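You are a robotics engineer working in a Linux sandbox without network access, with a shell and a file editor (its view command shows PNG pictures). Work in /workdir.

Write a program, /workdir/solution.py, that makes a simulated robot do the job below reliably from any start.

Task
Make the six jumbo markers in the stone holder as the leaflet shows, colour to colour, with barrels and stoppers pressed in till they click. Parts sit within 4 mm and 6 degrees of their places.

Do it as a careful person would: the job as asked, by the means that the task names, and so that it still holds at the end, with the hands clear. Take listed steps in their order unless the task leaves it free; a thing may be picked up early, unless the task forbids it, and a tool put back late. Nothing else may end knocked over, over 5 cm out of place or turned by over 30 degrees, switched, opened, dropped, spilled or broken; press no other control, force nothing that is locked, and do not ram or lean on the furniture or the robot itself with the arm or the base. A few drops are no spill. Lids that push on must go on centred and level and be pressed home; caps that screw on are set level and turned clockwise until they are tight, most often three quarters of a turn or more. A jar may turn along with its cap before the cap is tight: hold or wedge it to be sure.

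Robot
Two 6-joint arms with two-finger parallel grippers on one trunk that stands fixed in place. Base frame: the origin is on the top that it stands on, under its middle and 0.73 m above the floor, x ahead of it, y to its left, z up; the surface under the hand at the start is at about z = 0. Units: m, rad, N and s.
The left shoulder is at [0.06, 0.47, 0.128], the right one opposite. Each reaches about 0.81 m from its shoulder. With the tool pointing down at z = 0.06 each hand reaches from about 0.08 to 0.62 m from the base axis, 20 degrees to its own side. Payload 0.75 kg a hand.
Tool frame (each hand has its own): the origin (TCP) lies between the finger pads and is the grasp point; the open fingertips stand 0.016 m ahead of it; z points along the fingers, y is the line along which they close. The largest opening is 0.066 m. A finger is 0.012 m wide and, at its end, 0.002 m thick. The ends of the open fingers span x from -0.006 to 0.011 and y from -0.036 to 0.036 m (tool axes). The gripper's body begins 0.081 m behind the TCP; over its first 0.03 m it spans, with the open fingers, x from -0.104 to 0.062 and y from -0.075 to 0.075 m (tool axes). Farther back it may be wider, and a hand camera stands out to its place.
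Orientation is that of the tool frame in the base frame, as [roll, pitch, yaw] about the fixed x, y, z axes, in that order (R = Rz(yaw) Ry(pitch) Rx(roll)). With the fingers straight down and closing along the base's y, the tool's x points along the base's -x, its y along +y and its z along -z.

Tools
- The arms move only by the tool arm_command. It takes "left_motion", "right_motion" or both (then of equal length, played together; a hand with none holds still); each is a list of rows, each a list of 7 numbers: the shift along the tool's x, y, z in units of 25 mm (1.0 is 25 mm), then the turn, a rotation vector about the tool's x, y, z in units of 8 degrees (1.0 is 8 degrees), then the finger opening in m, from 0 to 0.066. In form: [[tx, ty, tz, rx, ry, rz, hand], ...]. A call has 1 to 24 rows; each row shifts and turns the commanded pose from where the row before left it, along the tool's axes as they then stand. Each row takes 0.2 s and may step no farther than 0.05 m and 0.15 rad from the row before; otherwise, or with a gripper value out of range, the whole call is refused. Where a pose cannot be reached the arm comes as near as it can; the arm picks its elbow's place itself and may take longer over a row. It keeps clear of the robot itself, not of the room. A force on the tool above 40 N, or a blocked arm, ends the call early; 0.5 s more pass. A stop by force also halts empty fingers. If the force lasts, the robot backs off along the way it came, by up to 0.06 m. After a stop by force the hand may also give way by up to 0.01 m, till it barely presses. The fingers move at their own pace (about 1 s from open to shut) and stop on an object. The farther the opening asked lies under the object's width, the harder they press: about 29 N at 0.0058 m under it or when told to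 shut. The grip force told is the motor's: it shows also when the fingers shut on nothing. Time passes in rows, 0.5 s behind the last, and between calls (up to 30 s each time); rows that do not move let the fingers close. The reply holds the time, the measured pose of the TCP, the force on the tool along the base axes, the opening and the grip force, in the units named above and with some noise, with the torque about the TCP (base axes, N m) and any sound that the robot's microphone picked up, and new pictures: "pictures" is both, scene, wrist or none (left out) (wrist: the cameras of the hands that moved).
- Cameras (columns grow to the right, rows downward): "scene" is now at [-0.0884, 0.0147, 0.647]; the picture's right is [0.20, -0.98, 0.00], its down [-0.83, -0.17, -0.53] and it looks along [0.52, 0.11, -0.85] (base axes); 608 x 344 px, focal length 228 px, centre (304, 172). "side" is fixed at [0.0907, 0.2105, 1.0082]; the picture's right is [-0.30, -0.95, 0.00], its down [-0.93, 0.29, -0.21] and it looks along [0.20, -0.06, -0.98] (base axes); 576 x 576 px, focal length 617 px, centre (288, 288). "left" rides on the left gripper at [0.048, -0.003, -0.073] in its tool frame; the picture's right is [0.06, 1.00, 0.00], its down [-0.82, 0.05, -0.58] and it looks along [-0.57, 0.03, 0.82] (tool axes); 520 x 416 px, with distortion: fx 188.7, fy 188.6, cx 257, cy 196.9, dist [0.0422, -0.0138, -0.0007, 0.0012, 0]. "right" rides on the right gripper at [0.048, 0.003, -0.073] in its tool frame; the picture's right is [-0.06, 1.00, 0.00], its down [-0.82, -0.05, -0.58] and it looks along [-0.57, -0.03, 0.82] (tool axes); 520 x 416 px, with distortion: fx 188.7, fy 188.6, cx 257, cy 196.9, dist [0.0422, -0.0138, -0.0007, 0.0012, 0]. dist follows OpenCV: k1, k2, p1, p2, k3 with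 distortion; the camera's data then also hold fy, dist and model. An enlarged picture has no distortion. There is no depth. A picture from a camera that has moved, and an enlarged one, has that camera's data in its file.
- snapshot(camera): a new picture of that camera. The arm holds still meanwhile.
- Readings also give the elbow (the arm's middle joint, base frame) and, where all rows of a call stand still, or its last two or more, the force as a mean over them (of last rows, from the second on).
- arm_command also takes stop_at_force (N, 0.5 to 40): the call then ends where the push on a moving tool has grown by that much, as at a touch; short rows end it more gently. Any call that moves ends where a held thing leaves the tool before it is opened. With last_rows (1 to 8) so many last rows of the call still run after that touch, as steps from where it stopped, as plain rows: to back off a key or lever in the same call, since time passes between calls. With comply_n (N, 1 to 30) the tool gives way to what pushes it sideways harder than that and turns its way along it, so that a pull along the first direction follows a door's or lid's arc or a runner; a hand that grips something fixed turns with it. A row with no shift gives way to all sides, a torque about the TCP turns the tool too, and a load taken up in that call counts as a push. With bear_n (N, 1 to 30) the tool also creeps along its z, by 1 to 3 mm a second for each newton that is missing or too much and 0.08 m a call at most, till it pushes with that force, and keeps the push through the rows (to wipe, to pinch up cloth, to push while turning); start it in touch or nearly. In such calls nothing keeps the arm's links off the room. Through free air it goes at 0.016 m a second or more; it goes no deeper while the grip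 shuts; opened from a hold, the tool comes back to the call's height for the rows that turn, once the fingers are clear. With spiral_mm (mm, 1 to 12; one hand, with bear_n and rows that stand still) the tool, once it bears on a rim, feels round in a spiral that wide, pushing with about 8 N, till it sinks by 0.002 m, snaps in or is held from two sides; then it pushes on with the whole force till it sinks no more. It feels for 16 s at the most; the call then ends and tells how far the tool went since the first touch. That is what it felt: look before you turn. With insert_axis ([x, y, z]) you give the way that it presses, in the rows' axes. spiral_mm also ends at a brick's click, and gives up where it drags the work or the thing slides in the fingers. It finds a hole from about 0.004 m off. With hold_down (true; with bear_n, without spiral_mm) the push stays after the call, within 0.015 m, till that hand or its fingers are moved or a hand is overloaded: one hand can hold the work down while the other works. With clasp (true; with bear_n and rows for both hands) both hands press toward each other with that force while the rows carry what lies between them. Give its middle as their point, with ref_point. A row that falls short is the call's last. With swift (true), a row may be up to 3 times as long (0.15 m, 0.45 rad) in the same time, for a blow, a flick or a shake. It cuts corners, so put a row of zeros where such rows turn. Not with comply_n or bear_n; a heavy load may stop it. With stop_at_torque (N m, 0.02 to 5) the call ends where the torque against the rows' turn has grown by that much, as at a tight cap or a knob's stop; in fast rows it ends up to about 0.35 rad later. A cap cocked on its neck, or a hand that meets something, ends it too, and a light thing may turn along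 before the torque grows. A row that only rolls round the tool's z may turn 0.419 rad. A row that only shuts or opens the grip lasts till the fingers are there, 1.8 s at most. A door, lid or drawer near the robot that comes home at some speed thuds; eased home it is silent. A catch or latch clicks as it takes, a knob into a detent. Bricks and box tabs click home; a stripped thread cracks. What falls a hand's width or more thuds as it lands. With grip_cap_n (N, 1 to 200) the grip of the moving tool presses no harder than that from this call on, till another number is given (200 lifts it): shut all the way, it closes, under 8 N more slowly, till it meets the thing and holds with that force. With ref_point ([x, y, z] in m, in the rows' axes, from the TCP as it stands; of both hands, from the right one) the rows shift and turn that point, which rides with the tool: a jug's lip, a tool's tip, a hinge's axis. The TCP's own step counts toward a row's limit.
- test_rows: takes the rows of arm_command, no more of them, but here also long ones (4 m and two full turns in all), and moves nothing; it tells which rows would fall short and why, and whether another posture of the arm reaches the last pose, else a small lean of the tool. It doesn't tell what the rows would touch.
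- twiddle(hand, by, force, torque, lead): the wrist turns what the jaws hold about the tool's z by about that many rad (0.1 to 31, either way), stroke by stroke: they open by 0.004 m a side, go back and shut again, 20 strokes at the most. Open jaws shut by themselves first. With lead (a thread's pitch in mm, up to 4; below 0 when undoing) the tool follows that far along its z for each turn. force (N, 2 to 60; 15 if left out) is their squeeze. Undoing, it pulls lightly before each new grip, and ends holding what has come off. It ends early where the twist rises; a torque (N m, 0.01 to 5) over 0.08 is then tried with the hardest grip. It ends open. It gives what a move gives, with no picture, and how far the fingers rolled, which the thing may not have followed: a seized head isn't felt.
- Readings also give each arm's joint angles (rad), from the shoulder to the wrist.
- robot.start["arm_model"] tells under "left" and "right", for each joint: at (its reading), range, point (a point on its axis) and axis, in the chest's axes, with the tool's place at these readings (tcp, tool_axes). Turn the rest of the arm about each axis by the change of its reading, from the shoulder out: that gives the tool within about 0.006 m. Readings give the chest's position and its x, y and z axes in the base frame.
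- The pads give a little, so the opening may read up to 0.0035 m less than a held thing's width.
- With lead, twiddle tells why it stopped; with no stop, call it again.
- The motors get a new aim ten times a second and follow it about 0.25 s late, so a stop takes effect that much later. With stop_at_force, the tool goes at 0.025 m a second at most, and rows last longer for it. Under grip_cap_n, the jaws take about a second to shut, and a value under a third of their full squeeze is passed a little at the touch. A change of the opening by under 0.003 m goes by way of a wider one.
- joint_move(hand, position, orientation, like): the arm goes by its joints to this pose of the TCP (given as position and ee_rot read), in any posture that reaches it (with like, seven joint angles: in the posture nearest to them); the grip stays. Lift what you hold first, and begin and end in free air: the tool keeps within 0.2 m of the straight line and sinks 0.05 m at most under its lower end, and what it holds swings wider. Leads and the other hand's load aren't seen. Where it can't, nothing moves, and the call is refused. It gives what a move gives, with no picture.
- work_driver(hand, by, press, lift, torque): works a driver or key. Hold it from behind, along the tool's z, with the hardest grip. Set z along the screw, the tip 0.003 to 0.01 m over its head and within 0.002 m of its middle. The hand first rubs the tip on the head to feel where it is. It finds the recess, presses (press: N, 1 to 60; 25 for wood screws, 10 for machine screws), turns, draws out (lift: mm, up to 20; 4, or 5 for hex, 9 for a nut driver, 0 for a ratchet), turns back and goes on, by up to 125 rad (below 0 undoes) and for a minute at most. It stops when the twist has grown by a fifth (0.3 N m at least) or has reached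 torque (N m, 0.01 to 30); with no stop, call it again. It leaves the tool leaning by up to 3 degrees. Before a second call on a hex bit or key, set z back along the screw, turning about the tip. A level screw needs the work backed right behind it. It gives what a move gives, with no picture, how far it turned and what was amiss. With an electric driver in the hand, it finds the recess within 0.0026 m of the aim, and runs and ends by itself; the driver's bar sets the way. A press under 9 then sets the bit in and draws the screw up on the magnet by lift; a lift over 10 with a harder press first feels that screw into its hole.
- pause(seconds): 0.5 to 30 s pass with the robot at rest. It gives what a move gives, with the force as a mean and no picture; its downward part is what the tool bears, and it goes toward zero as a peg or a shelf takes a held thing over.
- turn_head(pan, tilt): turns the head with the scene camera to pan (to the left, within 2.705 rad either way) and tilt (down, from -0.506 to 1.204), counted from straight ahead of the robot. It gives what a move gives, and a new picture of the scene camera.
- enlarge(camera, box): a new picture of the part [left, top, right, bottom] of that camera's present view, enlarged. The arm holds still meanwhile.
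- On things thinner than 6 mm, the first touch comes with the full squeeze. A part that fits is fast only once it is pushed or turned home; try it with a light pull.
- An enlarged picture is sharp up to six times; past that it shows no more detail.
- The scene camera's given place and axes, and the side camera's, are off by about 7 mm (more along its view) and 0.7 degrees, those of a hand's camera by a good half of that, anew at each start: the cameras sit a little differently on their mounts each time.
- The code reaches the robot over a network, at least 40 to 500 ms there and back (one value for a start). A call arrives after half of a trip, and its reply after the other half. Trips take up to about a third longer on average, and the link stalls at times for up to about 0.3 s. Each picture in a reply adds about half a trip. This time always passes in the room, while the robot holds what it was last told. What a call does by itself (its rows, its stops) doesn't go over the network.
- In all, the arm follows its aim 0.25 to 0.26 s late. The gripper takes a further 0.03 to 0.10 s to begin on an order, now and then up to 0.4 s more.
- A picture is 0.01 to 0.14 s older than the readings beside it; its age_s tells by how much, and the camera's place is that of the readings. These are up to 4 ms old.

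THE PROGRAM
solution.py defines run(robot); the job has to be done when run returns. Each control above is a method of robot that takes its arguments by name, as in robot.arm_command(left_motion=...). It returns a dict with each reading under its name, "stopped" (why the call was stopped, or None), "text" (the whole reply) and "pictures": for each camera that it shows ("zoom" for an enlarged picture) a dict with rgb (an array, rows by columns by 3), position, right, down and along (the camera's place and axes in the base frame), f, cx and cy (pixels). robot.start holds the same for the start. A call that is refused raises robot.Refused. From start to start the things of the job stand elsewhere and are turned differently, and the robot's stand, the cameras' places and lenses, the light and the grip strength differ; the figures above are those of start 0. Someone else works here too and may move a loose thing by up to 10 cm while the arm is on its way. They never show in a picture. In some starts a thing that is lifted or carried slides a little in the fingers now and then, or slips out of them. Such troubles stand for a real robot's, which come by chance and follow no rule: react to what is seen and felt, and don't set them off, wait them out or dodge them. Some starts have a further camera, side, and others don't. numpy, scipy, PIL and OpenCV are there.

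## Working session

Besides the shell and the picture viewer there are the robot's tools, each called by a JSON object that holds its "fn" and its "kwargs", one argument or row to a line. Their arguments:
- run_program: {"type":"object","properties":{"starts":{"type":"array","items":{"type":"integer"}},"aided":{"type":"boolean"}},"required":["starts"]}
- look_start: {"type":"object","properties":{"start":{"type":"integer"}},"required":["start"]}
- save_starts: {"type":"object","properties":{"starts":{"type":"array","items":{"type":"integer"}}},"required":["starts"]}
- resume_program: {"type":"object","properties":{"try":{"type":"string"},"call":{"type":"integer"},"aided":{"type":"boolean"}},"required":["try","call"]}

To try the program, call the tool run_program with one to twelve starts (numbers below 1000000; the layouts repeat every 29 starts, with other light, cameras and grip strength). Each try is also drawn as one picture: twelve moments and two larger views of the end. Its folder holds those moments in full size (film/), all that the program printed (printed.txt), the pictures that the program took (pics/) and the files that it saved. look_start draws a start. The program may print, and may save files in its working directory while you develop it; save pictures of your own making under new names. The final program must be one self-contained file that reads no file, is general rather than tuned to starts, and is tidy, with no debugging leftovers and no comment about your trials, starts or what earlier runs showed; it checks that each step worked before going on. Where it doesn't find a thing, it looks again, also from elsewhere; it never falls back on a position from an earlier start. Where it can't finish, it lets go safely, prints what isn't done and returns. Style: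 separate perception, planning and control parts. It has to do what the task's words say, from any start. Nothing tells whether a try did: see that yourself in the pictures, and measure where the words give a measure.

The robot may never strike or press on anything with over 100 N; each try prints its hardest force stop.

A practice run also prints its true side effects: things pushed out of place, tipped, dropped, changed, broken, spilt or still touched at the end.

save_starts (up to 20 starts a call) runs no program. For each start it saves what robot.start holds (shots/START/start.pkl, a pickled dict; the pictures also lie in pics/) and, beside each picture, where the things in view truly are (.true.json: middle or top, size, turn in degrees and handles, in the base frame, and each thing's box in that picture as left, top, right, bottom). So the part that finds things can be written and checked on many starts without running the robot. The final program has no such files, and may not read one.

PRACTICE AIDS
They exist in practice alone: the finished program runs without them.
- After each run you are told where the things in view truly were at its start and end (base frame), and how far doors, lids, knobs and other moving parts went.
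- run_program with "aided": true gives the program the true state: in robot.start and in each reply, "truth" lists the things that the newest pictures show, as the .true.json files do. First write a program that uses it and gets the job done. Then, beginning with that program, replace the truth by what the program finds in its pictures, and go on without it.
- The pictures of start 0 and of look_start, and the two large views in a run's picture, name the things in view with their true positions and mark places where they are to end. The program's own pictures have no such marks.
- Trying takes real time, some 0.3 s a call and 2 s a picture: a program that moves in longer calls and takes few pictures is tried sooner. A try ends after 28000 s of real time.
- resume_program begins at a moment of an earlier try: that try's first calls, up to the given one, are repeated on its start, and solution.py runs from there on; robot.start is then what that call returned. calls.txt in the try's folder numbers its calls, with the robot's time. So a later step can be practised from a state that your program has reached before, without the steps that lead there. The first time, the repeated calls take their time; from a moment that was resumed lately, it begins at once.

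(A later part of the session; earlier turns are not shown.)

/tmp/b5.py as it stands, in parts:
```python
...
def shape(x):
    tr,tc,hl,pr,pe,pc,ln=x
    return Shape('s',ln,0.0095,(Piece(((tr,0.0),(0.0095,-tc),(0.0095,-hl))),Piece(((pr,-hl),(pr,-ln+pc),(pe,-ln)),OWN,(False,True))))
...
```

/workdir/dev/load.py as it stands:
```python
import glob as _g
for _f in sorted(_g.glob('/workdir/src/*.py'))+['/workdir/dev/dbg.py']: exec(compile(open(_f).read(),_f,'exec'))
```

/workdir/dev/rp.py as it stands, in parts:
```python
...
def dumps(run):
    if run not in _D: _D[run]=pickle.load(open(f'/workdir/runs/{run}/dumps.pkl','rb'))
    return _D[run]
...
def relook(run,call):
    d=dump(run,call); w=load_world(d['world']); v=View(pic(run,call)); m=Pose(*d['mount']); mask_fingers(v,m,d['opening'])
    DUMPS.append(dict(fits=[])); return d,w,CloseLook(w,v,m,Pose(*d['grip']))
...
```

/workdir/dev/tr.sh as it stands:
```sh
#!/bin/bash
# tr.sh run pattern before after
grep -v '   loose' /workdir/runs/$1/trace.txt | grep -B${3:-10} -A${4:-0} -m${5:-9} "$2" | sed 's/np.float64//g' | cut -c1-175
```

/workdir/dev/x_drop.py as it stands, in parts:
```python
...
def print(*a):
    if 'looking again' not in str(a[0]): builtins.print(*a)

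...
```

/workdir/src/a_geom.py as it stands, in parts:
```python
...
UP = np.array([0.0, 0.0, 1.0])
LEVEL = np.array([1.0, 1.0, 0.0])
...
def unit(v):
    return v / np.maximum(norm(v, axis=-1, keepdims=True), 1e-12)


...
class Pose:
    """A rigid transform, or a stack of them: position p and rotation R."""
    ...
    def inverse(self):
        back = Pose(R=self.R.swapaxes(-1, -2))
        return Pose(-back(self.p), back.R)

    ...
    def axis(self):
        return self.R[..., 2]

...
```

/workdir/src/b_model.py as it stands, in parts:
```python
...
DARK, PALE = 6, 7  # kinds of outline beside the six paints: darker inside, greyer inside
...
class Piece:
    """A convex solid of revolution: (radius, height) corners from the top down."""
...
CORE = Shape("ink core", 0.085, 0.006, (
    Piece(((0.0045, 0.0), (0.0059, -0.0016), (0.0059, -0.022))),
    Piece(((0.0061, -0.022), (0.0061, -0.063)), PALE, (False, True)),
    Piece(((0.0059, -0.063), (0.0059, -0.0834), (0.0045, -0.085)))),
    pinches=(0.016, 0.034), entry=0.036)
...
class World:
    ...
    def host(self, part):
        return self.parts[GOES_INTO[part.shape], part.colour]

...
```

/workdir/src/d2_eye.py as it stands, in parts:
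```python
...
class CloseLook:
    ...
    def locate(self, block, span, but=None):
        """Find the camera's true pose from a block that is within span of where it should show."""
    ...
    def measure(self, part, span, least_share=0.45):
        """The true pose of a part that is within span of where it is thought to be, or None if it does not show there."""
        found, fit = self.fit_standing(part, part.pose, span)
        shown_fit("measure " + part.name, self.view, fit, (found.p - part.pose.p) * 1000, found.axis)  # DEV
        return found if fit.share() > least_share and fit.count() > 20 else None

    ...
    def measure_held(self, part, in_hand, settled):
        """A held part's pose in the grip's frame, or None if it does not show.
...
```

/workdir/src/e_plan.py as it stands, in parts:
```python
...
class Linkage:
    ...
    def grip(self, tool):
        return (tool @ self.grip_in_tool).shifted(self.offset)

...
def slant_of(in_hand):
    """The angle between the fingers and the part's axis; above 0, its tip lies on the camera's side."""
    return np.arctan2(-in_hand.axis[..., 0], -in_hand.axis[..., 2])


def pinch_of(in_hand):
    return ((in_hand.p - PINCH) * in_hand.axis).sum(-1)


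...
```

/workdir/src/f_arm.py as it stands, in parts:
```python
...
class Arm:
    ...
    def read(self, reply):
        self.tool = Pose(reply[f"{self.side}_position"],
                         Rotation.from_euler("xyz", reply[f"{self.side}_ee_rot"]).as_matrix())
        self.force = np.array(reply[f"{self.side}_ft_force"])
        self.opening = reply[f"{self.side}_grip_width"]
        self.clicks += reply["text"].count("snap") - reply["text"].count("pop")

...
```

```bash
cd /workdir; export OMP_NUM_THREADS=1 OPENBLAS_NUM_THREADS=1; cat dev/summ.py; python3 dev/summ.py $(ls runs | grep ^026); cat dev/rp.py
```

```text
import sys,re,glob
# one line per run and kind of part: snaps, pops, depth at the end, hardest push, seated height; then all odd events
for run in sys.argv[1:]:
    L=open(f'/workdir/runs/{run}/trace.txt').read().split('\n'); rows={}; odd=[]; cur=None; call=0
    for l in L:
        m=re.search(r'#(\d+)',l); call=m.group(1) if m else call
        if l.startswith('PUT'): cur=dict(s='',d=0,p=0,low=0); name=' '.join(l.split()[1:3])
        if cur is not None:
            if 'snap' in l: cur['s']+='s'
            if 'pop' in l: cur['s']+='P'
            if l.startswith('  depth'): cur['d']=float(l.split()[1]); cur['p']=max(cur['p'],float(l.split()[3]))
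            if l.startswith('  lowered') and l.split()[1]!='0': cur['low']+=1
            if l.startswith('  SEATED'):
                z=float(l.replace('[',' ').replace(']',' ').split()[-4]); rows.setdefault(name.split()[1],[]).append(f"{name[:2]}:{cur['s']} d{cur['d']:.0f} f{cur['p']:.0f} z{z:.1f}"+(f" r{cur['low']}" if cur['low'] else '')); cur=None
        if l.startswith(('TROUBLE','REPLAN','SEEK','NOWAY')): odd.append(f'#{call} {l[:70]}')
        if l.startswith('PUT') and 'final' not in l: odd.append(f'#{call} relay {name}')
        m=re.search(r'heard: (.*)',l)
        if m and m.group(1).replace('snap','').replace('pop','').strip(' ,'): odd.append(f'#{call} HEARD {m.group(1)}')
    print(run)
    if '-q' not in run:
        for k,v in rows.items(): print('  ',k[:4],' | '.join(v))
    print('   ','; '.join(odd))
026_start2010
   barr re:s d31 f12 z140.7 | or:s d30 f7 z140.8 | ye:s d31 f9 z140.8 | gr:s d30 f10 z140.7 | bl:s d31 f12 z140.8 | pu:s d31 f11 z140.7
   ink re: d34 f3 z140.6 | or: d35 f0 z141.1 r1 | ye: d33 f0 z140.8 | gr: d34 f1 z140.0 | bl: d33 f2 z140.5 | pu: d37 f2 z140.5
   stop re:s d9 f6 z152.9 | or:s d8 f6 z153.1 r1 | ye:s d9 f6 z152.5 | gr:s d8 f23 z151.8 | bl:s d9 f3 z152.5 r1 | pu:s d10 f23 z152.5 r1
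    #861 relay purple stopper
026_start2013
   barr re:s d31 f9 z140.5 | or:s d30 f7 z140.6 | ye:s d31 f12 z140.7 | gr:s d31 f11 z140.4 | bl:s d32 f10 z140.4 | pu:s d31 f11 z140.4
   ink re: d34 f0 z140.4 r1 | or: d33 f0 z140.7 r1 | ye: d34 f1 z140.6 | gr: d35 f0 z140.4 | bl: d37 f1 z140.1 | pu: d38 f0 z140.3
   stop re:s d8 f7 z151.8 | or:s d9 f5 z152.9 r1 | ye: d6 f24 z152.6 r1 | ye: d8 f25 z152.4 | ye:s d9 f8 z152.2 r1 | gr:s d9 f6 z151.7 r1 | bl:s d8 f4 z152.1 | pu:s d8 f4 z152.7
    
026_start2017
   barr re:s d31 f10 z140.3 | or:s d31 f12 z140.8 | ye:s d30 f12 z140.8 | gr:s d30 f16 z140.4 | bl:s d31 f14 z140.4 | pu:s d31 f9 z140.3
   ink re: d37 f0 z140.3 r1 | or: d34 f1 z140.5 | ye: d33 f2 z140.9 | gr: d37 f0 z140.5 | bl: d33 f1 z140.7 | pu: d34 f1 z140.4
   stop re:s d8 f6 z152.1 | or:s d9 f2 z152.0 | ye:s d10 f6 z152.3 | gr:s d10 f3 z152.5 r1 | bl:s d10 f5 z153.0 r1 | pu:s d8 f3 z152.2
    
026_start2023
   barr re:s d31 f14 z140.6 | or:s d31 f12 z140.9 | ye:s d30 f12 z141.1 | gr:s d31 f16 z140.6 | bl:s d31 f12 z140.8 | pu:s d31 f8 z140.8
   ink re: d33 f1 z140.3 | or: d34 f1 z140.7 | ye: d36 f1 z141.0 | gr: d35 f0 z140.5 | bl: d37 f0 z140.7 r1 | pu: d35 f1 z140.6
   stop re:s d9 f4 z152.0 r1 | or:s d9 f7 z152.9 | ye:s d8 f5 z152.9 | gr:s d7 f6 z151.9 | bl:s d8 f2 z152.5 | pu:s d8 f5 z152.3 r3
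    #580 REPLAN put
exec(open('/workdir/dev/load.py').read())
import json,sys,os
def pic(run,call):
    import glob
    calls=[int(l.split()[0]) for l in open(f'/workdir/runs/{run}/calls.txt') if l.strip().endswith('enlarge')]
    files=sorted(glob.glob(f'/workdir/runs/{run}/pics/*_zoom.json'),key=lambda f:int(os.path.basename(f).split('_')[0]))
    f=files[calls.index(call)+len(files)-len(calls)][:-5]; j=json.load(open(f+'.json')); j['rgb']=np.array(Image.open(f+'.png').convert('RGB')); return j
_D={}
def dumps(run):
    if run not in _D: _D[run]=pickle.load(open(f'/workdir/runs/{run}/dumps.pkl','rb'))
    return _D[run]
def dump(run,call): return next(d for d in dumps(run) if d['call']==call)
def overlay(rgb,fits,k=2):
    im=cv2.resize(rgb,None,fx=k,fy=k,interpolation=cv2.INTER_CUBIC)
    for _,name,px,m in fits:
        if name.startswith('held moved') and not os.environ.get('MOVED'): continue
        for u,ok in zip(px,m):
            if np.abs(u).max()<1e4: cv2.circle(im,tuple(((u+0.5)*k).astype(int)),1,(255,255,255) if ok else (255,0,255),-1)
    return im
def relook(run,call):
    d=dump(run,call); w=load_world(d['world']); v=View(pic(run,call)); m=Pose(*d['mount']); mask_fingers(v,m,d['opening'])
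    DUMPS.append(dict(fits=[])); return d,w,CloseLook(w,v,m,Pose(*d['grip']))
def resurvey(run,call):
    d=dump(run,call); t=[pic(run,call-3+i) for i in range(4)]
    v=View(dict(t[0],rgb=np.vstack([np.hstack([t[0]['rgb'],t[1]['rgb']]),np.hstack([t[2]['rgb'],t[3]['rgb']])])))
    return d,load_world(d['world']),v
def sheet(ims,cols,out,scale=1.0):
    h=max(i.shape[0] for i,_ in ims); w=max(i.shape[1] for i,_ in ims); rows=(len(ims)+cols-1)//cols
    S=np.zeros((rows*h,cols*w,3),np.uint8)
    for n,(i,t) in enumerate(ims):
        i=i.copy(); cv2.putText(i,t,(5,int(18/scale)),0,0.55/scale,(255,255,0),max(1,int(1/scale))); S[n//cols*h:n//cols*h+i.shape[0],n%cols*w:n%cols*w+i.shape[1]]=i
    Image.fromarray(cv2.resize(S,None,fx=scale,fy=scale,interpolation=cv2.INTER_AREA)).save(out)
def world_overlay(v,w,k=1.0):
    cam=v.stated; o=world_outline(v,cam,w,w.blocks()+w.located()); return draw(v,[Fit(cam,o,np.ones(len(o),bool))],k)
```

```bash
cd /workdir; export OMP_NUM_THREADS=1 OPENBLAS_NUM_THREADS=1; dev/tr.sh 026_start2023 "REPLAN put" 34 2 1; python3 - <<'E'
exec(open('/workdir/dev/rp.py').read())
d=[d for d in dumps('026_start2023') if d.get('settled') and d['held'].endswith('core')][0]
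print([t for t in d['truth'] if 'red' in t['name']])
E
```

```text
      [r #561 t=569.4 n=1 p=[152.  160.7 218.2] e=[  0.74   3.53 -17.04] a=2.2 f=[ 2.5 11.9  2.6] w=10.9]  
      [r #562 t=570.1 n=1 p=[152.3 160.8 215.4] e=[  1.91   3.94 -17.84] a=2.1 f=[ 2.9 12.5  1.7] w=10.9]  
  lowered 1 [-1.3  -0.56  0.15]
  LOOK #563 right span 0.006
    held kept purple ink core 58 0.59 [-22.9    0.31 -14.28] 41.87 [33.83 -0.42 49.01]
    locate holder 133 0.91 [-2.23  0.01 -0.98] [-0.12  0.07  0.04] 1
  offset right [ -6.71 -10.29  -6.38] [ 1.87  2.45 -8.69]
    measure purple barrel 88 0.95 [-0.58  0.34 -0.08] [ 0.01 -0.01  1.  ]
      [r #564 t=571.8 n=1 p=[152.2 160.7 213. ] e=[  1.61   3.83 -17.34] a=2.1 f=[ 3.3 12.7  1.4] w=10.9]  
      [r #565 t=572.5 n=1 p=[152.  159.7 207.9] e=[  1.15   2.78 -20.44] a=2.3 f=[ 2.9 13.7  2.8] w=10.9]  
  lowered 0 [0.76 1.41 2.27]
      [r #566 t=573.3 n=1 p=[151.2 158.9 229.9] e=[ -0.03   1.27 -22.44] a=2.4 f=[ 1.  -1.9 -4.2] w=10.9]  
      [r #567 t=574.1 n=1 p=[153.7 161.5 226.7] e=[  1.61   2.3  -14.79] a=1.8 f=[ 3.6 10.3  3. ] w=10.9]  
      [r #568 t=574.9 n=1 p=[152.5 160.7 221. ] e=[  1.46   1.9  -11.46] a=1.5 f=[0.9 9.5 1.7] w=10.9]  
      [r #569 t=575.6 n=1 p=[152.5 160.2 213.1] e=[  1.71   1.56 -13.37] a=1.7 f=[3.2 9.5 2.2] w=10.9]  
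      [r #570 t=576.4 n=1 p=[152.3 160.4 211. ] e=[  1.78   1.55 -13.47] a=1.7 f=[ 2.6 10.4  1.3] w=10.9]  
  lowered 1 [-0.35  0.23 -0.86]
  depth -2.4 push -0.7 tip [ 0.37 -0.25  2.36] top [-0.24 -0.48  2.36]
      [r #571 t=577.2 n=1 p=[152.8 160.9 210.9] e=[  2.49   1.9  -10.57] a=1.5 f=[2.3 7.1 2.6] w=10.9]  
  depth -2.3 push 0.6 tip [0.86 0.56 2.29] top [ 0.26 -0.1   2.29]
      [r #572 t=578.0 n=1 p=[153.  161.5 209.9] e=[ 3.15  2.76 -8.58] a=1.3 f=[ 2.6 11.1  4.9] w=10.9]  
  depth -1.3 push 2.9 tip [1.19 1.59 1.34] top [0.44 0.34 1.32]
      [r #573 t=578.7 n=1 p=[152.6 160.4 210.1] e=[ 3.79  2.91 -5.48] a=0.8 f=[ 2.  11.6  6.1] w=10.9]  
  depth -1.5 push 4.1 tip [0.67 0.61 1.56] top [ 0.03 -0.82  1.54]
      [r #574 t=579.5 n=1 p=[152.8 159.4 210.1] e=[ 4.64  2.27 -2.61] a=0.7 f=[0.4 0.8 3.3] w=10.9]  
  depth -1.5 push 1.3 tip [ 0.77 -0.68  1.53] top [ 0.3  -1.7   1.51]
      [r #575 t=580.3 n=1 p=[152.9 159.5 210. ] e=[5.15 2.01 0.29] a=0.8 f=[2.9 8.7 7.7] w=10.9]  
  depth -1.4 push 5.7 tip [ 0.97 -0.59  1.42] top [ 0.37 -1.6   1.41]
      [r #576 t=581.1 n=1 p=[152.8 159.6 210. ] e=[5.93 1.5  3.21] a=1.1 f=[2.5 6.5 8.3] w=10.9]  
  depth -1.4 push 6.3 tip [ 0.95 -0.44  1.43] top [ 0.23 -1.52  1.41]
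      [r #577 t=582.0 n=2 p=[151.8 157.7 208.4] e=[ 3.64  0.57 -4.21] a=0.8 f=[1.3 4.  3.6] w=10.9]  
      [r #578 t=582.8 n=1 p=[151.2 158.1 220.2] e=[ 2.61 -1.99 -6.41] a=1.0 f=[ -2.3 -10.1  -3.1] w=10.9]  
      [r #579 t=583.6 n=1 p=[151.1 158.1 232.3] e=[ 2.09 -1.71 -6.31] a=0.9 f=[ -2.1 -11.9  -3.3] w=10.9]  
      [r #580 t=584.5 n=1 p=[151.  157.9 244.1] e=[ 1.5  -1.63 -6.51] a=0.9 f=[ -3.  -10.7  -4.7] w=10.9]  
REPLAN put
PUT purple ink core right 1.4 final
      [r #581 t=586.3 n=6 p=[130.9  73.3 401. ] e=[  1.41   7.6  -13.53] a=1.7 f=[0.9 6.9 2.5] w=10.9]  
[{'name': 'red ink core', 'centre': [0.23, -0.024, 0.189], 'size': [0.012, 0.012, 0.085], 'yaw': -83.0, 'tilt': 1, 'foot_top_z': [0.147, 0.232]}, {'name': 'red marker barrel', 'centre': [0.23, -0.024, 0.075], 'size': [0.019, 0.019, 0.13], 'yaw': -154.0, 'tilt': 0, 'foot_top_z': [0.01, 0.14]}, {'name': 'red end stopper', 'centre': [0.415, 0.021, 0.011], 'size': [0.019, 0.019, 0.021], 'yaw': -80.0, 'tilt': 0, 'foot_top_z': [0.0, 0.021]}]
```

```bash
cd /workdir; export OMP_NUM_THREADS=1 OPENBLAS_NUM_THREADS=1; cat > dev/truetip.py <<'E'
# aided runs: estimated against true place of the held part relative to its host, at settled looks
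exec(open('/workdir/dev/rp.py').read())
N={'barrel':'marker barrel','core':'ink core','stopper':'end stopper'}
out={}
for run in sorted(os.listdir('/workdir/runs')):
    if run[:3] not in sys.argv[1:]: continue
    for d in dumps(run):
        if not d.get('settled') or not d['truth']: continue
        kind=d['held'].split()[-1]; col=d['held'].split()[0]
        if kind=='barrel': continue
        T={t['name']:t for t in d['truth']}
        a,b=T.get(f'{col} {N[kind]}'),T.get(f'{col} marker barrel')
        if not a or not b: continue
        d,w,look=relook(run,d['call']); part=w.named[d['held']]; host=w.host(part)
        h=look.measure_held(part,Pose(*d['in_hand']),True); look.locate(w.holder,d['span']); hp=look.measure(host,0.003) or host.pose
        pose=look.grip@h
        est=pose(part.shape.tip/2)-hp(host.shape.tip/2); tru=np.array(a['centre'])-b['centre']
        fwd=unit(look.grip.axis*LEVEL); side=np.cross(UP,fwd); e=(est-tru)*1000
        gap_e=(pose(part.shape.tip)-hp.p)[2]*1000; gap_t=(a['foot_top_z'][0]-b['foot_top_z'][1])*1000
        print(run[4:],d['call'],d['held'][:9],d['side'][0],f'slant {np.degrees(slant_of(h)):.0f} err fwd {e@fwd:5.1f} side {e@side:5.1f} z {e[2]:5.1f} gap est {gap_e:.1f} true {gap_t:.0f} tilt est {np.degrees(np.arccos(pose.axis[2])):.1f} true {a["tilt"]}')
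        out.setdefault(kind,[]).append([e@fwd,e@side,e[2]])
for k,v in out.items(): print(k,np.mean(v,0),np.std(v,0))
E
python3 dev/truetip.py 026
```

```text
start2010 339 red ink c r slant 42 err fwd  -3.3 side  -0.1 z   2.0 gap est 2.5 true 0 tilt est 0.9 true 2
start2010 387 orange in r slant 42 err fwd  -2.2 side   0.0 z   0.5 gap est 9.0 true 8 tilt est 0.4 true 0
start2010 435 yellow in r slant 33 err fwd  -0.3 side  -0.3 z   0.3 gap est 6.8 true 6 tilt est 1.2 true 1
start2010 480 green ink r slant 34 err fwd  -1.5 side  -0.4 z   1.1 gap est 9.6 true 8 tilt est 1.0 true 1
start2010 527 blue ink  r slant 25 err fwd  -0.3 side   0.2 z   1.0 gap est 6.5 true 6 tilt est 0.3 true 0
start2010 621 red stopp l slant 29 err fwd  -0.4 side   0.7 z  -0.1 gap est 8.4 true 8 tilt est 0.7 true 2
start2010 662 orange st r slant 43 err fwd  -0.2 side  -0.4 z  -0.5 gap est 8.0 true 8 tilt est 0.5 true 0
start2010 715 yellow st r slant 37 err fwd   1.5 side   0.8 z  -0.5 gap est 7.0 true 7 tilt est 0.7 true 2
start2010 754 green sto l slant 28 err fwd  -0.4 side   0.6 z   0.4 gap est 8.9 true 8 tilt est 0.3 true 2
start2013 334 red ink c r slant 42 err fwd  -2.1 side  -0.4 z   1.1 gap est 7.7 true 7 tilt est 0.4 true 0
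start2013 378 orange in r slant 42 err fwd  -1.9 side   0.3 z   1.0 gap est 5.5 true 5 tilt est 0.4 true 1
start2013 434 yellow in l slant 33 err fwd  -0.0 side   0.1 z   1.8 gap est 8.3 true 6 tilt est 0.7 true 0
start2013 481 green ink r slant 42 err fwd  -2.2 side  -0.6 z   0.8 gap est 8.3 true 7 tilt est 0.6 true 1
start2013 530 blue ink  l slant 33 err fwd  -2.5 side  -0.1 z   2.4 gap est 5.9 true 3 tilt est 0.5 true 0
start2013 625 red stopp l slant 28 err fwd  -0.3 side  -0.7 z   0.7 gap est 8.2 true 7 tilt est 0.2 true 3
start2013 664 orange st r slant 43 err fwd  -0.9 side  -0.1 z   0.0 gap est 6.5 true 6 tilt est 0.8 true 1
start2013 723 yellow st l slant 33 err fwd  -0.8 side   0.5 z   0.7 gap est 8.2 true 7 tilt est 1.0 true 2
start2013 796 yellow st l slant 27 err fwd   1.3 side   0.1 z  -0.2 gap est 8.4 true 8 tilt est 1.4 true 1
start2013 859 yellow st l slant 28 err fwd   1.3 side  -0.5 z  -0.1 gap est 8.4 true 8 tilt est 0.8 true 3
start2013 908 green sto l slant 27 err fwd   1.1 side   0.0 z   0.1 gap est 8.6 true 9 tilt est 1.2 true 0
start2017 343 red ink c r slant 33 err fwd  -0.5 side   0.0 z   1.7 gap est 9.3 true 8 tilt est 1.6 true 2
start2017 388 orange in r slant 33 err fwd  -1.4 side  -0.1 z   1.0 gap est 3.5 true 3 tilt est 0.7 true 1
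start2017 436 yellow in l slant 33 err fwd  -0.3 side   0.2 z   2.2 gap est 7.8 true 5 tilt est 1.0 true 1
start2017 484 green ink r slant 41 err fwd  -2.2 side   0.5 z   1.3 gap est 8.8 true 7 tilt est 0.9 true 1
start2017 533 blue ink  l slant 33 err fwd  -2.4 side   0.2 z   3.4 gap est 7.9 true 5 tilt est 0.1 true 0
start2017 625 red stopp r slant 36 err fwd  -0.5 side   0.2 z   1.2 gap est 6.7 true 6 tilt est 0.3 true 2
start2017 673 orange st r slant 34 err fwd  -0.6 side   0.4 z  -0.1 gap est 7.4 true 7 tilt est 1.5 true 1
start2017 726 yellow st l slant 20 err fwd   2.2 side  -0.3 z  -1.0 gap est 8.6 true 9 tilt est 1.5 true 1
start2017 769 green sto l slant 21 err fwd   0.8 side  -0.3 z  -0.2 gap est 8.3 true 8 tilt est 0.6 true 3
start2023 331 red ink c r slant 26 err fwd   0.4 side   0.1 z   1.6 gap est 8.1 true 7 tilt est 0.5 true 1
start2023 378 orange in r slant 26 err fwd   0.1 side   0.5 z   1.0 gap est 7.5 true 7 tilt est 0.3 true 0
start2023 422 yellow in r slant 25 err fwd  -0.4 side   0.4 z   0.5 gap est 8.0 true 7 tilt est 0.5 true 0
start2023 468 green ink r slant 34 err fwd  -2.4 side   0.0 z   2.0 gap est 6.5 true 4 tilt est 0.2 true 1
start2023 513 blue ink  r slant 32 err fwd  -1.5 side  -0.5 z   3.0 gap est 7.5 true 5 tilt est 1.2 true 1
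start2023 638 red stopp l slant 27 err fwd  -0.9 side  -0.9 z   0.1 gap est 8.6 true 8 tilt est 0.8 true 3
start2023 685 orange st r slant 27 err fwd   1.2 side   0.7 z  -0.1 gap est 6.4 true 6 tilt est 1.0 true 0
start2023 726 yellow st r slant 30 err fwd   0.8 side   0.1 z   0.0 gap est 8.5 true 8 tilt est 1.2 true 3
start2023 769 green sto r slant 29 err fwd  -1.2 side   0.6 z   1.8 gap est 7.3 true 6 tilt est 1.0 true 2
core [-1.35  0.01  1.49] [1.06 0.32 0.81]
stopper [0.22 0.07 0.13] [1.01 0.5  0.64]
```

```bash
cd /workdir; cat src/c_vision.py
```

```text
# ======================================================================================
# Perception: fitting outlines to pictures
# ======================================================================================

# Colours as shares of red, green and blue. Shade and sheen move a paint along the line to the table's wood.
WOOD = np.array([0.43, 0.34, 0.23], np.float32)
PAINTS = np.array([(0.76, 0.14, 0.10), (0.66, 0.29, 0.05), (0.53, 0.44, 0.03),
                   (0.19, 0.59, 0.22), (0.14, 0.26, 0.60), (0.37, 0.16, 0.47)], np.float32)
HUES = unit(PAINTS - WOOD)
NARROW = np.array([2.0, 2.0, 2.0, 0.7, 1.5, 1.0], np.float32)     # how much a step aside of that line counts
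FAINTEST = np.array([0.13, 0.13, 0.11, 0.10, 0.22, 0.11], np.float32)  # the least tint of a painted pixel
EDGE_NOISE = 0.5  # pixels
EDGE_VOTES = 80   # neighbouring edge points err alike, so an outline counts as so many of them at most


def soft(x, width):
    return np.clip(x / width + 0.5, 0.0, 1.0)


def shares(rgb):
    return (rgb + 0.01 * WOOD) / (rgb.sum(-1, keepdims=True) + 0.01)


def tint(rgb, paint):
    """How far a colour lies from the wood's toward a paint's."""
    away = shares(rgb) - WOOD
    along = (away * HUES[paint]).sum(-1)
    return np.maximum(along - NARROW[paint] * np.sqrt(np.maximum((away ** 2).sum(-1) - along ** 2, 0.0)), -0.03)


def white_balanced(rgb):
    """The picture with the table's wood brought to its usual colour."""
    colours = shares(rgb[::6, ::6].reshape(-1, 3))
    wooden = colours[(norm(colours - WOOD, axis=1) < 0.085) & (rgb[::6, ::6].max(-1).ravel() > 0.25)]
    return rgb * np.clip(WOOD / np.median(np.vstack([wooden, WOOD]), axis=0), 0.88, 1.12)


class View:
    """An undistorted picture, its camera as stated, and where it shows each paint and where it is dark."""

    def __init__(self, picture):
        self.rgb = white_balanced(picture["rgb"].astype(np.float32) / 255)
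        self.height, self.width = self.rgb.shape[:2]
        self.f = picture["f"]
        self.centre = np.array([picture["cx"], picture["cy"]]) - 0.5
        axes = np.column_stack([picture["right"], picture["down"], picture["along"]])
        self.stated = Pose(picture["position"], Rotation.from_matrix(axes).as_matrix())
        self.smooth = cv2.GaussianBlur(self.rgb, (0, 0), 0.7)
        _, self.saturation, self.value = cv2.split(cv2.cvtColor(self.smooth, cv2.COLOR_RGB2HSV))
        layers = [soft(tint(self.smooth, paint) - FAINTEST[paint], 0.06) * soft(self.value - 0.055, 0.03)
                  for paint in range(6)]
        layers.append(soft(0.55 - self.value / np.median(self.value), 0.2))
        self.paints = np.array([cv2.blur(layer.astype(np.float32), (3, 3)) for layer in layers])
        self.masked = np.zeros(self.rgb.shape[:2], np.uint8)  # pixels that the fingers cover

    def pixels(self, camera, points):
        local = (points - camera.p) @ camera.R
        return local[..., :2] / np.maximum(local[..., 2:], 1e-3) * self.f + self.centre

    def inside(self, pixels, margin=3):
        return ((pixels > margin) & (pixels < np.array([self.width, self.height]) - 1 - margin)).all(-1)

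    def lookup(self, image, pixels, layer=None):
        column = np.clip(np.rint(pixels[..., 0]), 0, self.width - 1).astype(int)
        row = np.clip(np.rint(pixels[..., 1]), 0, self.height - 1).astype(int)
        return image[row, column] if layer is None else image[layer, row, column]

    def shows(self, camera, points):
        pixels = self.pixels(camera, points)
        ahead = (points - camera.p) @ camera.axis > 0.02
        return ahead & self.inside(pixels) & (self.lookup(self.masked, pixels) == 0)


class Outline:
    """Points on expected edges, with their tangents, outward directions and kinds."""

    def __init__(self, strokes=()):
        strokes = [s for s in strokes if len(s[0])]
        self.points, self.tangents, self.outward = (
            np.vstack([s[i] for s in strokes]) if strokes else np.zeros((0, 3)) for i in range(3))
        self.kinds = np.repeat([s[3] for s in strokes], [len(s[0]) for s in strokes]).astype(int)

    def __len__(self):
        return len(self.points)

    def __getitem__(self, which):
        chosen = Outline()
        for name, values in vars(self).items():
            setattr(chosen, name, values[which])
        return chosen

    def moved(self, pose):
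        moved = self[:]
        moved.points, moved.tangents, moved.outward = pose(self.points), self.tangents @ pose.R.T, self.outward @ pose.R.T
        return moved


def arc(centre, e1, e2, radius, start, end, count):
    angles = (start + (np.arange(count) + 0.5) / max(count, 1) * (end - start))[:, None]
    radial = np.cos(angles) * e1 + np.sin(angles) * e2
    return centre + radius * radial, np.cos(angles) * e2 - np.sin(angles) * e1, radial


def segment(a, b, outward, count):
    steps = ((np.arange(count) + 0.5) / max(count, 1))[:, None]
    return a + steps * (b - a), np.tile(unit(b - a), (count, 1)), np.tile(outward, (count, 1))


def part_strokes(part, pose, eye, f):
    """The silhouette of a part seen from eye, and the rim of its bore."""
    axis, toward = pose.axis, eye - pose.p
    eye_height = toward @ axis
    eye_radius = max(norm(toward - eye_height * axis), 1e-6)
    e1 = unit(toward - eye_height * axis)
    e2 = np.cross(axis, e1)
    density = min(f / norm(toward) / 3.0, 900.0)
    strokes = []
    pieces = part.shape.pieces
    if part.shape is STOPPER and axis[2] > 0.9 and eye_height > 0 and norm(toward) < 0.35:
        # From close by, a standing stopper's plug is lost in its shade, and from steeply above, its side in sheen.
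        pieces = [Piece(pieces[0].corners[:2 if eye_radius < 0.55 * eye_height else None])]
    for piece in pieces:
        kind = part.colour if piece.look == OWN else piece.look
        corners = piece.corners
        limits = [np.pi if eye_height > corners[0][1] else 0.0]  # each face shows up to this angle
        for (r0, z0), (r1, z1) in zip(corners, corners[1:]):
            slope = (r1 - r0) / (z0 - z1)
            limit = np.arccos(np.clip((r0 - slope * (eye_height - z0)) / eye_radius, -1, 1))
            limits.append(limit)
            if 0.2 < limit < np.pi - 0.2:
                seen = (z0 - z1) * eye_radius / norm(toward - axis * (z0 + z1) / 2)
                for side in (1, -1):
                    radial = np.cos(limit) * e1 + side * np.sin(limit) * e2
                    strokes.append((*segment(pose.p + r0 * radial + z0 * axis, pose.p + r1 * radial + z1 * axis,
                                             radial, int(min(seen * density, 45))), kind))
        limits.append(np.pi if eye_height < corners[-1][1] else 0.0)
        for i, (radius, height) in enumerate(corners):
            if (i == 0 and not piece.ends[0]) or (i == len(corners) - 1 and not piece.ends[1]):
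                continue
            count = int(round(abs(limits[i] - limits[i + 1]) * max(radius * density, 3.0)))
            for side in (1, -1):
                strokes.append((*arc(pose.p + height * axis, e1, side * e2, radius,
                                     limits[i], limits[i + 1], count), kind))
    if part.shape.bore and eye_height > 0.25 * eye_radius:
        count = max(12, int(2 * np.pi * part.shape.bore * density))
        strokes.append((*arc(pose.p, e1, e2, part.shape.bore, 0, 2 * np.pi, count), DARK))
    if part.shape is STOPPER and axis[2] < -0.9 and eye_height < -eye_radius:
        # On its head, the end of its plug is lighter than what lies round it.
        points, tangents, radial = arc(pose(part.shape.tip), e1, e2, pieces[-1].corners[-1][0], 0, 2 * np.pi, 16)
        strokes.append((points, tangents, -radial, DARK))
    return strokes


def block_strokes(block, free_holes, eye):
    """The far edges of the grey holder, or a wooden rack's empty holes and the top edges of its shaded sides."""
    pose, wooden = block.pose, block.hole_radius > 0
    strokes = [(*arc(block.hole(i), pose.R[:, 0], pose.R[:, 1], block.hole_radius, 0, 2 * np.pi, 16), DARK)
               for i in free_holes if wooden]
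    corners = pose(np.array([(-1, -1, 2), (1, -1, 2), (1, 1, 2), (-1, 1, 2)]) * block.size / 2)
    for a, b in zip(corners, np.roll(corners, -1, 0)):
        outward = unit(np.cross(b - a, UP))
        if wooden and (eye - a) @ outward > 0.35 * (eye - a)[2]:
            strokes.append((*segment(a, b, -outward, int(norm(b - a) / 0.006)), DARK))
        elif not wooden and (eye - a) @ outward < 0:
            strokes.append((*segment(a, b, outward, int(norm(b - a) / 0.005)), PALE))
    return strokes


def finger_strokes(opening):
    """The edges of both fingertips in the grip's frame."""
    strokes = []
    for side in (-1, 1):
        near, far, back, outer, outer_back = (
            np.array([x, side * (opening / 2 + y), TIP + z]) for x, y, z in (
                (0.0048, 0.0, 0.0), (-0.0048, 0.0, 0.0), (-0.0130, 0.0022, -0.02),
                (0.0048, 0.0015, 0.0), (0.0085, 0.0108, -0.02)))
        inward = np.array([0.0, -side, 0.0])
        strokes += [(*segment(near, far, inward, 12), DARK), (*segment(far, back, inward, 20), DARK),
                    (*segment(outer, outer_back, UP - inward, 24), DARK)]
    return strokes


def mask_fingers(view, mount, opening):
    """Mark the pixels that the fingers cover; mount is the camera's pose in the grip's frame."""
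    for side in (-1, 1):
        corners = np.array([(x, side * (opening / 2 + y), TIP + z) for x, y, z in (
            (0.006, -0.001, 0.001), (-0.006, -0.001, 0.001), (0.006, 0.003, 0.001), (-0.03, 0.003, -0.06),
            (0.017, 0.032, -0.055), (0.017, 0.09, -0.055), (-0.03, 0.09, -0.06))])
        cv2.fillConvexPoly(view.masked, cv2.convexHull(view.pixels(mount, corners).astype(np.int32)), 1)


def hidden(points, eye, solids, blocks=(), swell=0.0):
    """Which points lie behind or within the blocks or the (shape, pose) solids, swollen by so much."""
    covered = np.zeros(len(points), bool)
    for shape, pose in solids:
        start = (eye - pose.p) @ pose.R
        rays = (points - eye) @ pose.R
        for piece in shape.pieces:
            radius = max(r for r, _ in piece.corners) - 0.0004 + swell
            top, bottom = piece.corners[0][1] - 0.0015 + swell, piece.corners[-1][1] + 0.001 - swell
            a = np.maximum((rays[:, :2] ** 2).sum(1), 1e-12)
            b = rays[:, :2] @ start[:2]
            root = np.sqrt(np.maximum(b * b - a * (start[:2] @ start[:2] - radius ** 2), 0.0))
            levels = (np.array([[top], [bottom]]) - start[2]) / (rays[:, 2] + 1e-12)
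            enter = np.maximum((-b - root) / a, levels.min(0))
            leave = np.minimum((-b + root) / a, levels.max(0))
            covered |= (enter < leave) & (enter < 1.0) & (leave > 0.0)
    for block in blocks:
        half = np.array(block.size) / 2
        start = (eye - block.pose.p) @ block.pose.R - UP * half[2]
        rays = (points - eye) @ block.pose.R + 1e-12
        faces = np.array([(half - 0.0005 - start) / rays, (0.0005 - half - start) / rays])
        enter, leave = faces.min(0).max(1), faces.max(0).min(1)
        covered |= (enter < leave) & (enter < 1.0) & (leave > 0.0)
    return covered


def sample(image, pixels):
    pixels = pixels.astype(np.float32)
    return cv2.remap(image, pixels[..., 0], pixels[..., 1], cv2.INTER_LINEAR, borderMode=cv2.BORDER_REPLICATE)


def find_edges(view, camera, outline, reach):
    """Search across each outline point for its edge: the pixel found, the normal and whether it was found."""
    expected = view.pixels(camera, outline.points)
    along = view.pixels(camera, outline.points + 1e-4 * outline.tangents) - expected
    normals = np.c_[-along[:, 1], along[:, 0]] / (norm(along, axis=1, keepdims=True) + 1e-12)
    outward = view.pixels(camera, outline.points + 1e-4 * outline.outward) - expected
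    normals *= np.where((normals * outward).sum(1, keepdims=True) < 0, -1.0, 1.0)
    offsets = np.arange(-reach - 5, reach + 5.01, 0.5)
    rungs = expected[:, None] + offsets[None, :, None] * normals[:, None]
    colours, smooth = sample(view.rgb, rungs), sample(view.smooth, rungs)
    _, saturation, value = cv2.split(cv2.cvtColor(smooth, cv2.COLOR_RGB2HSV))
    kinds = outline.kinds[:, None]
    painted = tint(smooth, np.minimum(kinds, 5)) * soft(value - 0.045, 0.03)
    likeness = np.select([kinds == DARK, kinds == PALE], [-np.log(value + 0.05) / 0.35, -saturation / 0.35], painted / 0.08)

    middle = np.arange(10, len(offsets) - 10)
    before, after = colours[:, middle - 2], colours[:, middle + 2]
    contrast = norm(after - before, axis=2) / (norm(after + before, axis=2) / 2 + 0.08)
    fitting = np.maximum(likeness[:, middle - 5], likeness[:, middle - 10]) - likeness[:, middle + 5]
    score = np.minimum(fitting, 1) * (fitting > 0.4) * contrast * np.exp(-0.5 * (offsets[middle] / reach) ** 2)
    best = middle[score.argmax(1)]

    rows, window = np.arange(len(best))[:, None], best[:, None] + np.arange(-4, 5)
    profile = colours[rows, window]
    slopes = np.einsum("ijk,ik->ij", np.diff(profile, axis=1), profile[:, -1] - profile[:, 0])
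    slopes = np.maximum(slopes - 0.15 * slopes.max(1, keepdims=True), 0)
    shift = offsets[best] + slopes @ (np.arange(-4, 4) + 0.5) * 0.5 / (slopes.sum(1) + 1e-9)
    found = expected + shift[:, None] * normals
    return found, normals, (score.max(1) > 0.04) & view.inside(found)


@dataclass
class Fit:
    """A camera pose that lays an outline on a picture's edges."""
    camera: Pose
    outline: Outline
    matched: np.ndarray      # per outline point: its edge was found where the pose puts it

    def count(self):
        return int(self.matched.sum())

    def share(self):
        return self.count() / max(len(self.outline), 1)

    def merit(self):
        """The share, made less where it rests on few points."""
        return self.count() / (len(self.outline) + 6)

    def worth(self):
        """The points that match, less most of those that do not."""
        return self.count() - 0.7 * (len(self.outline) - self.count())


def rigid(points):
    return np.zeros((len(points), 3, 0))


def fit_camera(view, camera, outline_from, slack, reaches, pivot=None, prior=None, play=rigid):
    """Move the camera until outline_from(camera) lies on the picture's edges, sought within each reach in turn.

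    slack is how far (m, then rad about the pivot) the result is expected to lie from the prior pose.
    play(points) gives further ways in which the points may have moved, each by as much as is to be expected.
    """
    prior = prior or camera
    pivot = camera.p if pivot is None else pivot
    played = np.zeros(play(np.zeros((1, 3))).shape[2])
    stiffness = np.r_[1.0 / np.repeat(slack, 6 // len(slack)) ** 2, np.ones(len(played))]
    for reach in reaches:
        outline = outline_from(camera)
        if len(outline) < 8:
            return Fit(camera, outline, np.zeros(len(outline), bool))
        ways = play(outline.points)
        outline.points = outline.points + ways @ played
        found, normals, valid = find_edges(view, camera, outline, reach)
        for _ in range(4):
            misses = ((found - view.pixels(camera, outline.points)) * normals).sum(1)
            local = (outline.points - camera.p) @ camera.R
            gradient = np.c_[normals, -(normals * local[:, :2]).sum(1) / local[:, 2]] * view.f / local[:, 2:]
            gradient = gradient @ camera.R.T
            jacobian = np.c_[-gradient, np.cross(gradient, outline.points - pivot), np.einsum("ij,ijk->ik", gradient, ways)]
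            weights = valid / (1 + (misses / (0.3 * reach)) ** 2) * min(1.0, EDGE_VOTES / len(outline)) / EDGE_NOISE ** 2
            back = prior @ camera.inverse()
            pull = np.r_[back(pivot) - pivot, rotvec_of(back.R), -played]
            normal = jacobian.T @ (jacobian * weights[:, None]) + np.diag(stiffness)
            step = np.linalg.solve(normal, jacobian.T @ (weights * misses) + stiffness * pull)
            camera = camera.turned(turn(step[3:6]), pivot).shifted(step[:3])
            outline.points, played = outline.points + ways @ step[6:], played + step[6:]
    return Fit(camera, outline, valid & (np.abs(misses) < 1.0))


def best_shift(view, camera, outline, shifts, depth=0.003):
    """Of these shifts of an outline, the one that leaves most paint inside and least outside; and its score."""
    painted = outline.kinds < DARK
    outline = outline[painted if painted.any() else outline.kinds == DARK]
    outline = outline[::max(1, len(outline) // 100)]
    if not len(outline):
        return np.zeros(3), 0.0
    score = -0.2 * norm(shifts, axis=1)
    for sign in (1, -1):
        pixels = view.pixels(camera, (outline.points - sign * depth * outline.outward)[None] + shifts[:, None])
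        score += sign * (view.lookup(view.paints, pixels, outline.kinds[None]) * view.inside(pixels)).mean(1)
    return shifts[score.argmax()], score.max()


def solids_of(parts):
    return [(part.shape, part.pose) for part in parts]


def against_own_paint(eye, outline, parts, swell=0.0):
    """Which points of an outline have one of these parts, in their own colour, right behind them."""
    beyond = eye + 3 * (outline.points + 0.001 * outline.outward - eye)
    lost = np.zeros(len(outline), bool)
    for colour in set(outline.kinds):
        painted = outline.kinds == colour
        lost[painted] = hidden(beyond[painted], eye, solids_of(part for part in parts if part.colour == colour), swell=swell)
    return lost


def visible(view, camera, world, outline, but=None, also_hiding=()):
    """Which points of an outline the picture shows: not hidden, and not set against their own paint."""
    parts = [part for part in world.located() if part is not but]
    return (view.shows(camera, outline.points) & ~against_own_paint(camera.p, outline, parts)
            & ~hidden(outline.points, camera.p, solids_of(parts) + list(also_hiding), world.blocks()))


def world_outline(view, camera, world, things, also_hiding=()):
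    """The visible outline of these parts and blocks."""
    strokes = []
    for thing in things:
        if isinstance(thing, Block):
            strokes += block_strokes(thing, world.free_holes(thing), camera.p)
        elif view.inside(view.pixels(camera, thing.pose.p), -250):
            strokes += part_strokes(thing, thing.pose, camera.p, view.f)
    outline = Outline(strokes)
    outline = outline[view.shows(camera, outline.points)]
    return outline[visible(view, camera, world, outline, None, also_hiding)]


def part_outline(view, camera, part, pose):
    """A part's outline as far as it lies in the picture and the part itself does not hide it."""
    outline = Outline(part_strokes(part, pose, camera.p, view.f))
    lost = hidden(outline.points, camera.p, [(part.shape, pose)])
    if part.shape is STOPPER and (camera.p - pose.p) @ pose.axis < part.shape.tip[2]:
        lost |= against_own_paint(camera.p, outline, [Part(STOPPER, part.colour, local=pose)])
    return outline[view.inside(view.pixels(camera, outline.points)) & ~lost]


def fit_mount(view, stated, opening):
    """The camera's pose in the grip's frame, from the fingertips in its picture."""
    outline = Outline(finger_strokes(opening))
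    shifts = lattice((0.016, 0.001), (0.012, 0.001), (0.018, 0.002))
    light = np.log(view.value + 0.03)
    few = outline[::3]
    outside, inside = (view.lookup(light, view.pixels(stated, (few.points + d * few.outward)[None] - shifts[:, None]))
                       for d in (0.001, -0.001))
    start = stated.shifted(shifts[np.argmax(np.clip(outside - inside, -1, 0.7).sum(1))])
    return fit_camera(view, start, lambda camera: outline[view.shows(camera, outline.points)],
                      (0.02, 0.002), (6, 4, 3, 2))


def fit_part(view, camera, part, pose, slack, pivot, shown):
    """Fit one part's pose, starting from pose, to those of its outline's points that shown(outline) lets through."""
    def outline_from(moved):
        outline = part_outline(view, moved, part, pose)
        return outline[shown(outline.moved(camera @ moved.inverse()))]

    reaches = np.clip(np.rint(np.array([0.003, 0.002, 0.001, 0.0, 0.0]) * view.f / norm(pose.p - camera.p)), 2, 10)
    fit = fit_camera(view, camera, outline_from, slack, reaches, pivot)
    moved = camera @ fit.camera.inverse() @ pose
    return Pose(moved.p, attitude(moved.axis)), fit
```

```bash
cd /workdir; export OMP_NUM_THREADS=1 OPENBLAS_NUM_THREADS=1; cat > dev/corebias.py <<'E'
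exec(open('/workdir/dev/rp.py').read())
import copy
cases=[]
for run in sorted(os.listdir('/workdir/runs')):
    if run[:3] not in ('026',): continue
    chain=[]
    for d in dumps(run):
        if d['kind']!='look' or not d['held'] or not d['held'].endswith('core'): chain=[]; continue
        if not d['settled']: chain.append(d['call']); continue
        col=d['held'].split()[0]; T={t['name']:t for t in d['truth']}; a,b=T.get(f'{col} ink core'),T.get(f'{col} marker barrel')
        if not a or not b: continue
        looks=[relook(run,c) for c in chain]
        d,w,look=relook(run,d['call']); part=w.named[d['held']]; host=w.host(part)
        look.measure_held(part,Pose(*d['in_hand']),True); look.locate(w.holder,d['span']); hp=look.measure(host,0.003) or host.pose
        true_mid=look.grip.inverse()(hp(host.shape.tip/2)+np.array(a['centre'])-b['centre'])
        cases.append(dict(run=run,call=d['call'],looks=looks,grip=look.grip,true=true_mid,name=d['held'],tilt=a['tilt']))
def evaluate(label,verbose=False):
    E=[]
    for c in cases:
        h=Pose(*c['looks'][0][0]['in_hand']); h0=h
        for d,w,look in c['looks']:
            keep=look.view.paints.copy(); h=look.measure_held(w.named[d['held']],h,False) or h; look.view.paints=keep
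        s=unit(h(CORE.tip/2)-look.mount.p); e=(h(CORE.tip/2)-c['true'])*1000; e0=(h0(CORE.tip/2)-c['true'])*1000
        g=c['grip']; fwd=unit(g.axis*LEVEL); ew=g.R@e; ew0=g.R@e0
        E.append([ew@fwd,ew[2],ew0@fwd,ew0[2]])
        if verbose: print(c['run'],c['call'],c['name'],'seen',np.round(E[-1][:2],1),'as taken',np.round(E[-1][2:],1),'pinch',round(pinch_of(h)*1000,1),'mount',look.mount.p*1000)
    print(label,'mean',np.mean(E,0),'std',np.std(E,0))
def setcore(r=0.0059,rw=0.0061,b1=0.022,b2=0.063,L=0.085):
    object.__setattr__(CORE,'pieces',(Piece(((r-0.0014,0.0),(r,-0.0016),(r,-b1))),Piece(((rw,-b1),(rw,-b2)),PALE,(False,True)),Piece(((r,-b2),(r,-L+0.0016),(r-0.0014,-L)))))
if __name__=='__main__':
    evaluate('now',True)
    for kw in (dict(r=0.006),dict(rw=0.0062),dict(r=0.006,rw=0.0062),dict(r=0.0061,rw=0.0063),dict(b2=0.062),dict(b2=0.064)):
        setcore(**kw); evaluate(str(kw))
E
time python3 dev/corebias.py
```

```text
026_start2010 339 red ink core seen [-3.3  2. ] as taken [-4.3  1.8] pinch 34.6 mount [ 47.62  -1.91 -77.09]
026_start2010 387 orange ink core seen [-2.2  0.5] as taken [-2.6  0.5] pinch 33.7 mount [ 47.62  -1.91 -77.09]
026_start2010 435 yellow ink core seen [-0.3  0.3] as taken [-0.8  0.1] pinch 17.1 mount [ 47.62  -1.91 -77.09]
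026_start2010 480 green ink core seen [-1.5  1.1] as taken [-1.4  1.3] pinch 18.1 mount [ 47.62  -1.91 -77.09]
026_start2010 527 blue ink core seen [-0.3  1. ] as taken [-0.4  0.3] pinch 16.3 mount [ 47.62  -1.91 -77.09]
026_start2013 334 red ink core seen [-2.1  1.1] as taken [-3.7  0.2] pinch 35.9 mount [ 44.97   1.32 -71.63]
026_start2013 378 orange ink core seen [-1.9  1. ] as taken [-3.7  0.5] pinch 35.2 mount [ 44.97   1.32 -71.63]
026_start2013 434 yellow ink core seen [-0.   1.8] as taken [-0.1  1.9] pinch 18.5 mount [ 45.12  -0.26 -74.92]
026_start2013 481 green ink core seen [-2.2  0.8] as taken [-3.8  0.2] pinch 34.9 mount [ 44.97   1.32 -71.63]
026_start2013 530 blue ink core seen [-2.5  2.4] as taken [-2.1  2. ] pinch 19.5 mount [ 45.12  -0.26 -74.92]
026_start2017 343 red ink core seen [-0.5  1.7] as taken [-1.7  1.1] pinch 17.5 mount [ 45.6    6.66 -77.8 ]
026_start2017 388 orange ink core seen [-1.4  1. ] as taken [-2.   0.9] pinch 16.6 mount [ 45.6    6.66 -77.8 ]
026_start2017 436 yellow ink core seen [-0.3  2.2] as taken [0.7 1.5] pinch 18.7 mount [ 41.46   2.64 -73.69]
026_start2017 484 green ink core seen [-2.2  1.3] as taken [-4.6  0.2] pinch 36.4 mount [ 45.6    6.66 -77.8 ]
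026_start2017 533 blue ink core seen [-2.4  3.4] as taken [-1.9  2.9] pinch 17.9 mount [ 41.46   2.64 -73.69]
026_start2023 331 red ink core seen [0.4 1.6] as taken [0.9 2. ] pinch 16.5 mount [ 47.93  -0.73 -72.44]
026_start2023 378 orange ink core seen [0.1 1. ] as taken [0.4 0.9] pinch 17.3 mount [ 47.93  -0.73 -72.44]
026_start2023 422 yellow ink core seen [-0.4  0.5] as taken [-0.3 -0. ] pinch 17.5 mount [ 47.93  -0.73 -72.44]
026_start2023 468 green ink core seen [-2.4  2. ] as taken [-1.9  2.4] pinch 15.7 mount [ 47.93  -0.73 -72.44]
026_start2023 513 blue ink core seen [-1.5  3. ] as taken [-1.9  3.2] pinch 16.7 mount [ 47.93  -0.73 -72.44]
now mean [-1.35  1.49 -1.76  1.2 ] std [1.06 0.81 1.62 0.95]
{'r': 0.006} mean [-1.19  1.39 -1.76  1.2 ] std [1.12 0.81 1.62 0.95]
{'rw': 0.0062} mean [-0.89  1.23 -1.76  1.2 ] std [0.93 0.87 1.62 0.95]
{'r': 0.006, 'rw': 0.0062} mean [-0.67  1.11 -1.76  1.2 ] std [0.92 0.87 1.62 0.95]
{'r': 0.0061, 'rw': 0.0063} mean [ 0.01  0.75 -1.76  1.2 ] std [0.86 0.93 1.62 0.95]
{'b2': 0.062} mean [-1.87  1.68 -1.76  1.2 ] std [1.5  0.77 1.62 0.95]
{'b2': 0.064} mean [-1.18  1.41 -1.76  1.2 ] std [1.07 0.78 1.62 0.95]
real	2m28.731s
user	2m26.224s
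sys	0m2.381s
```

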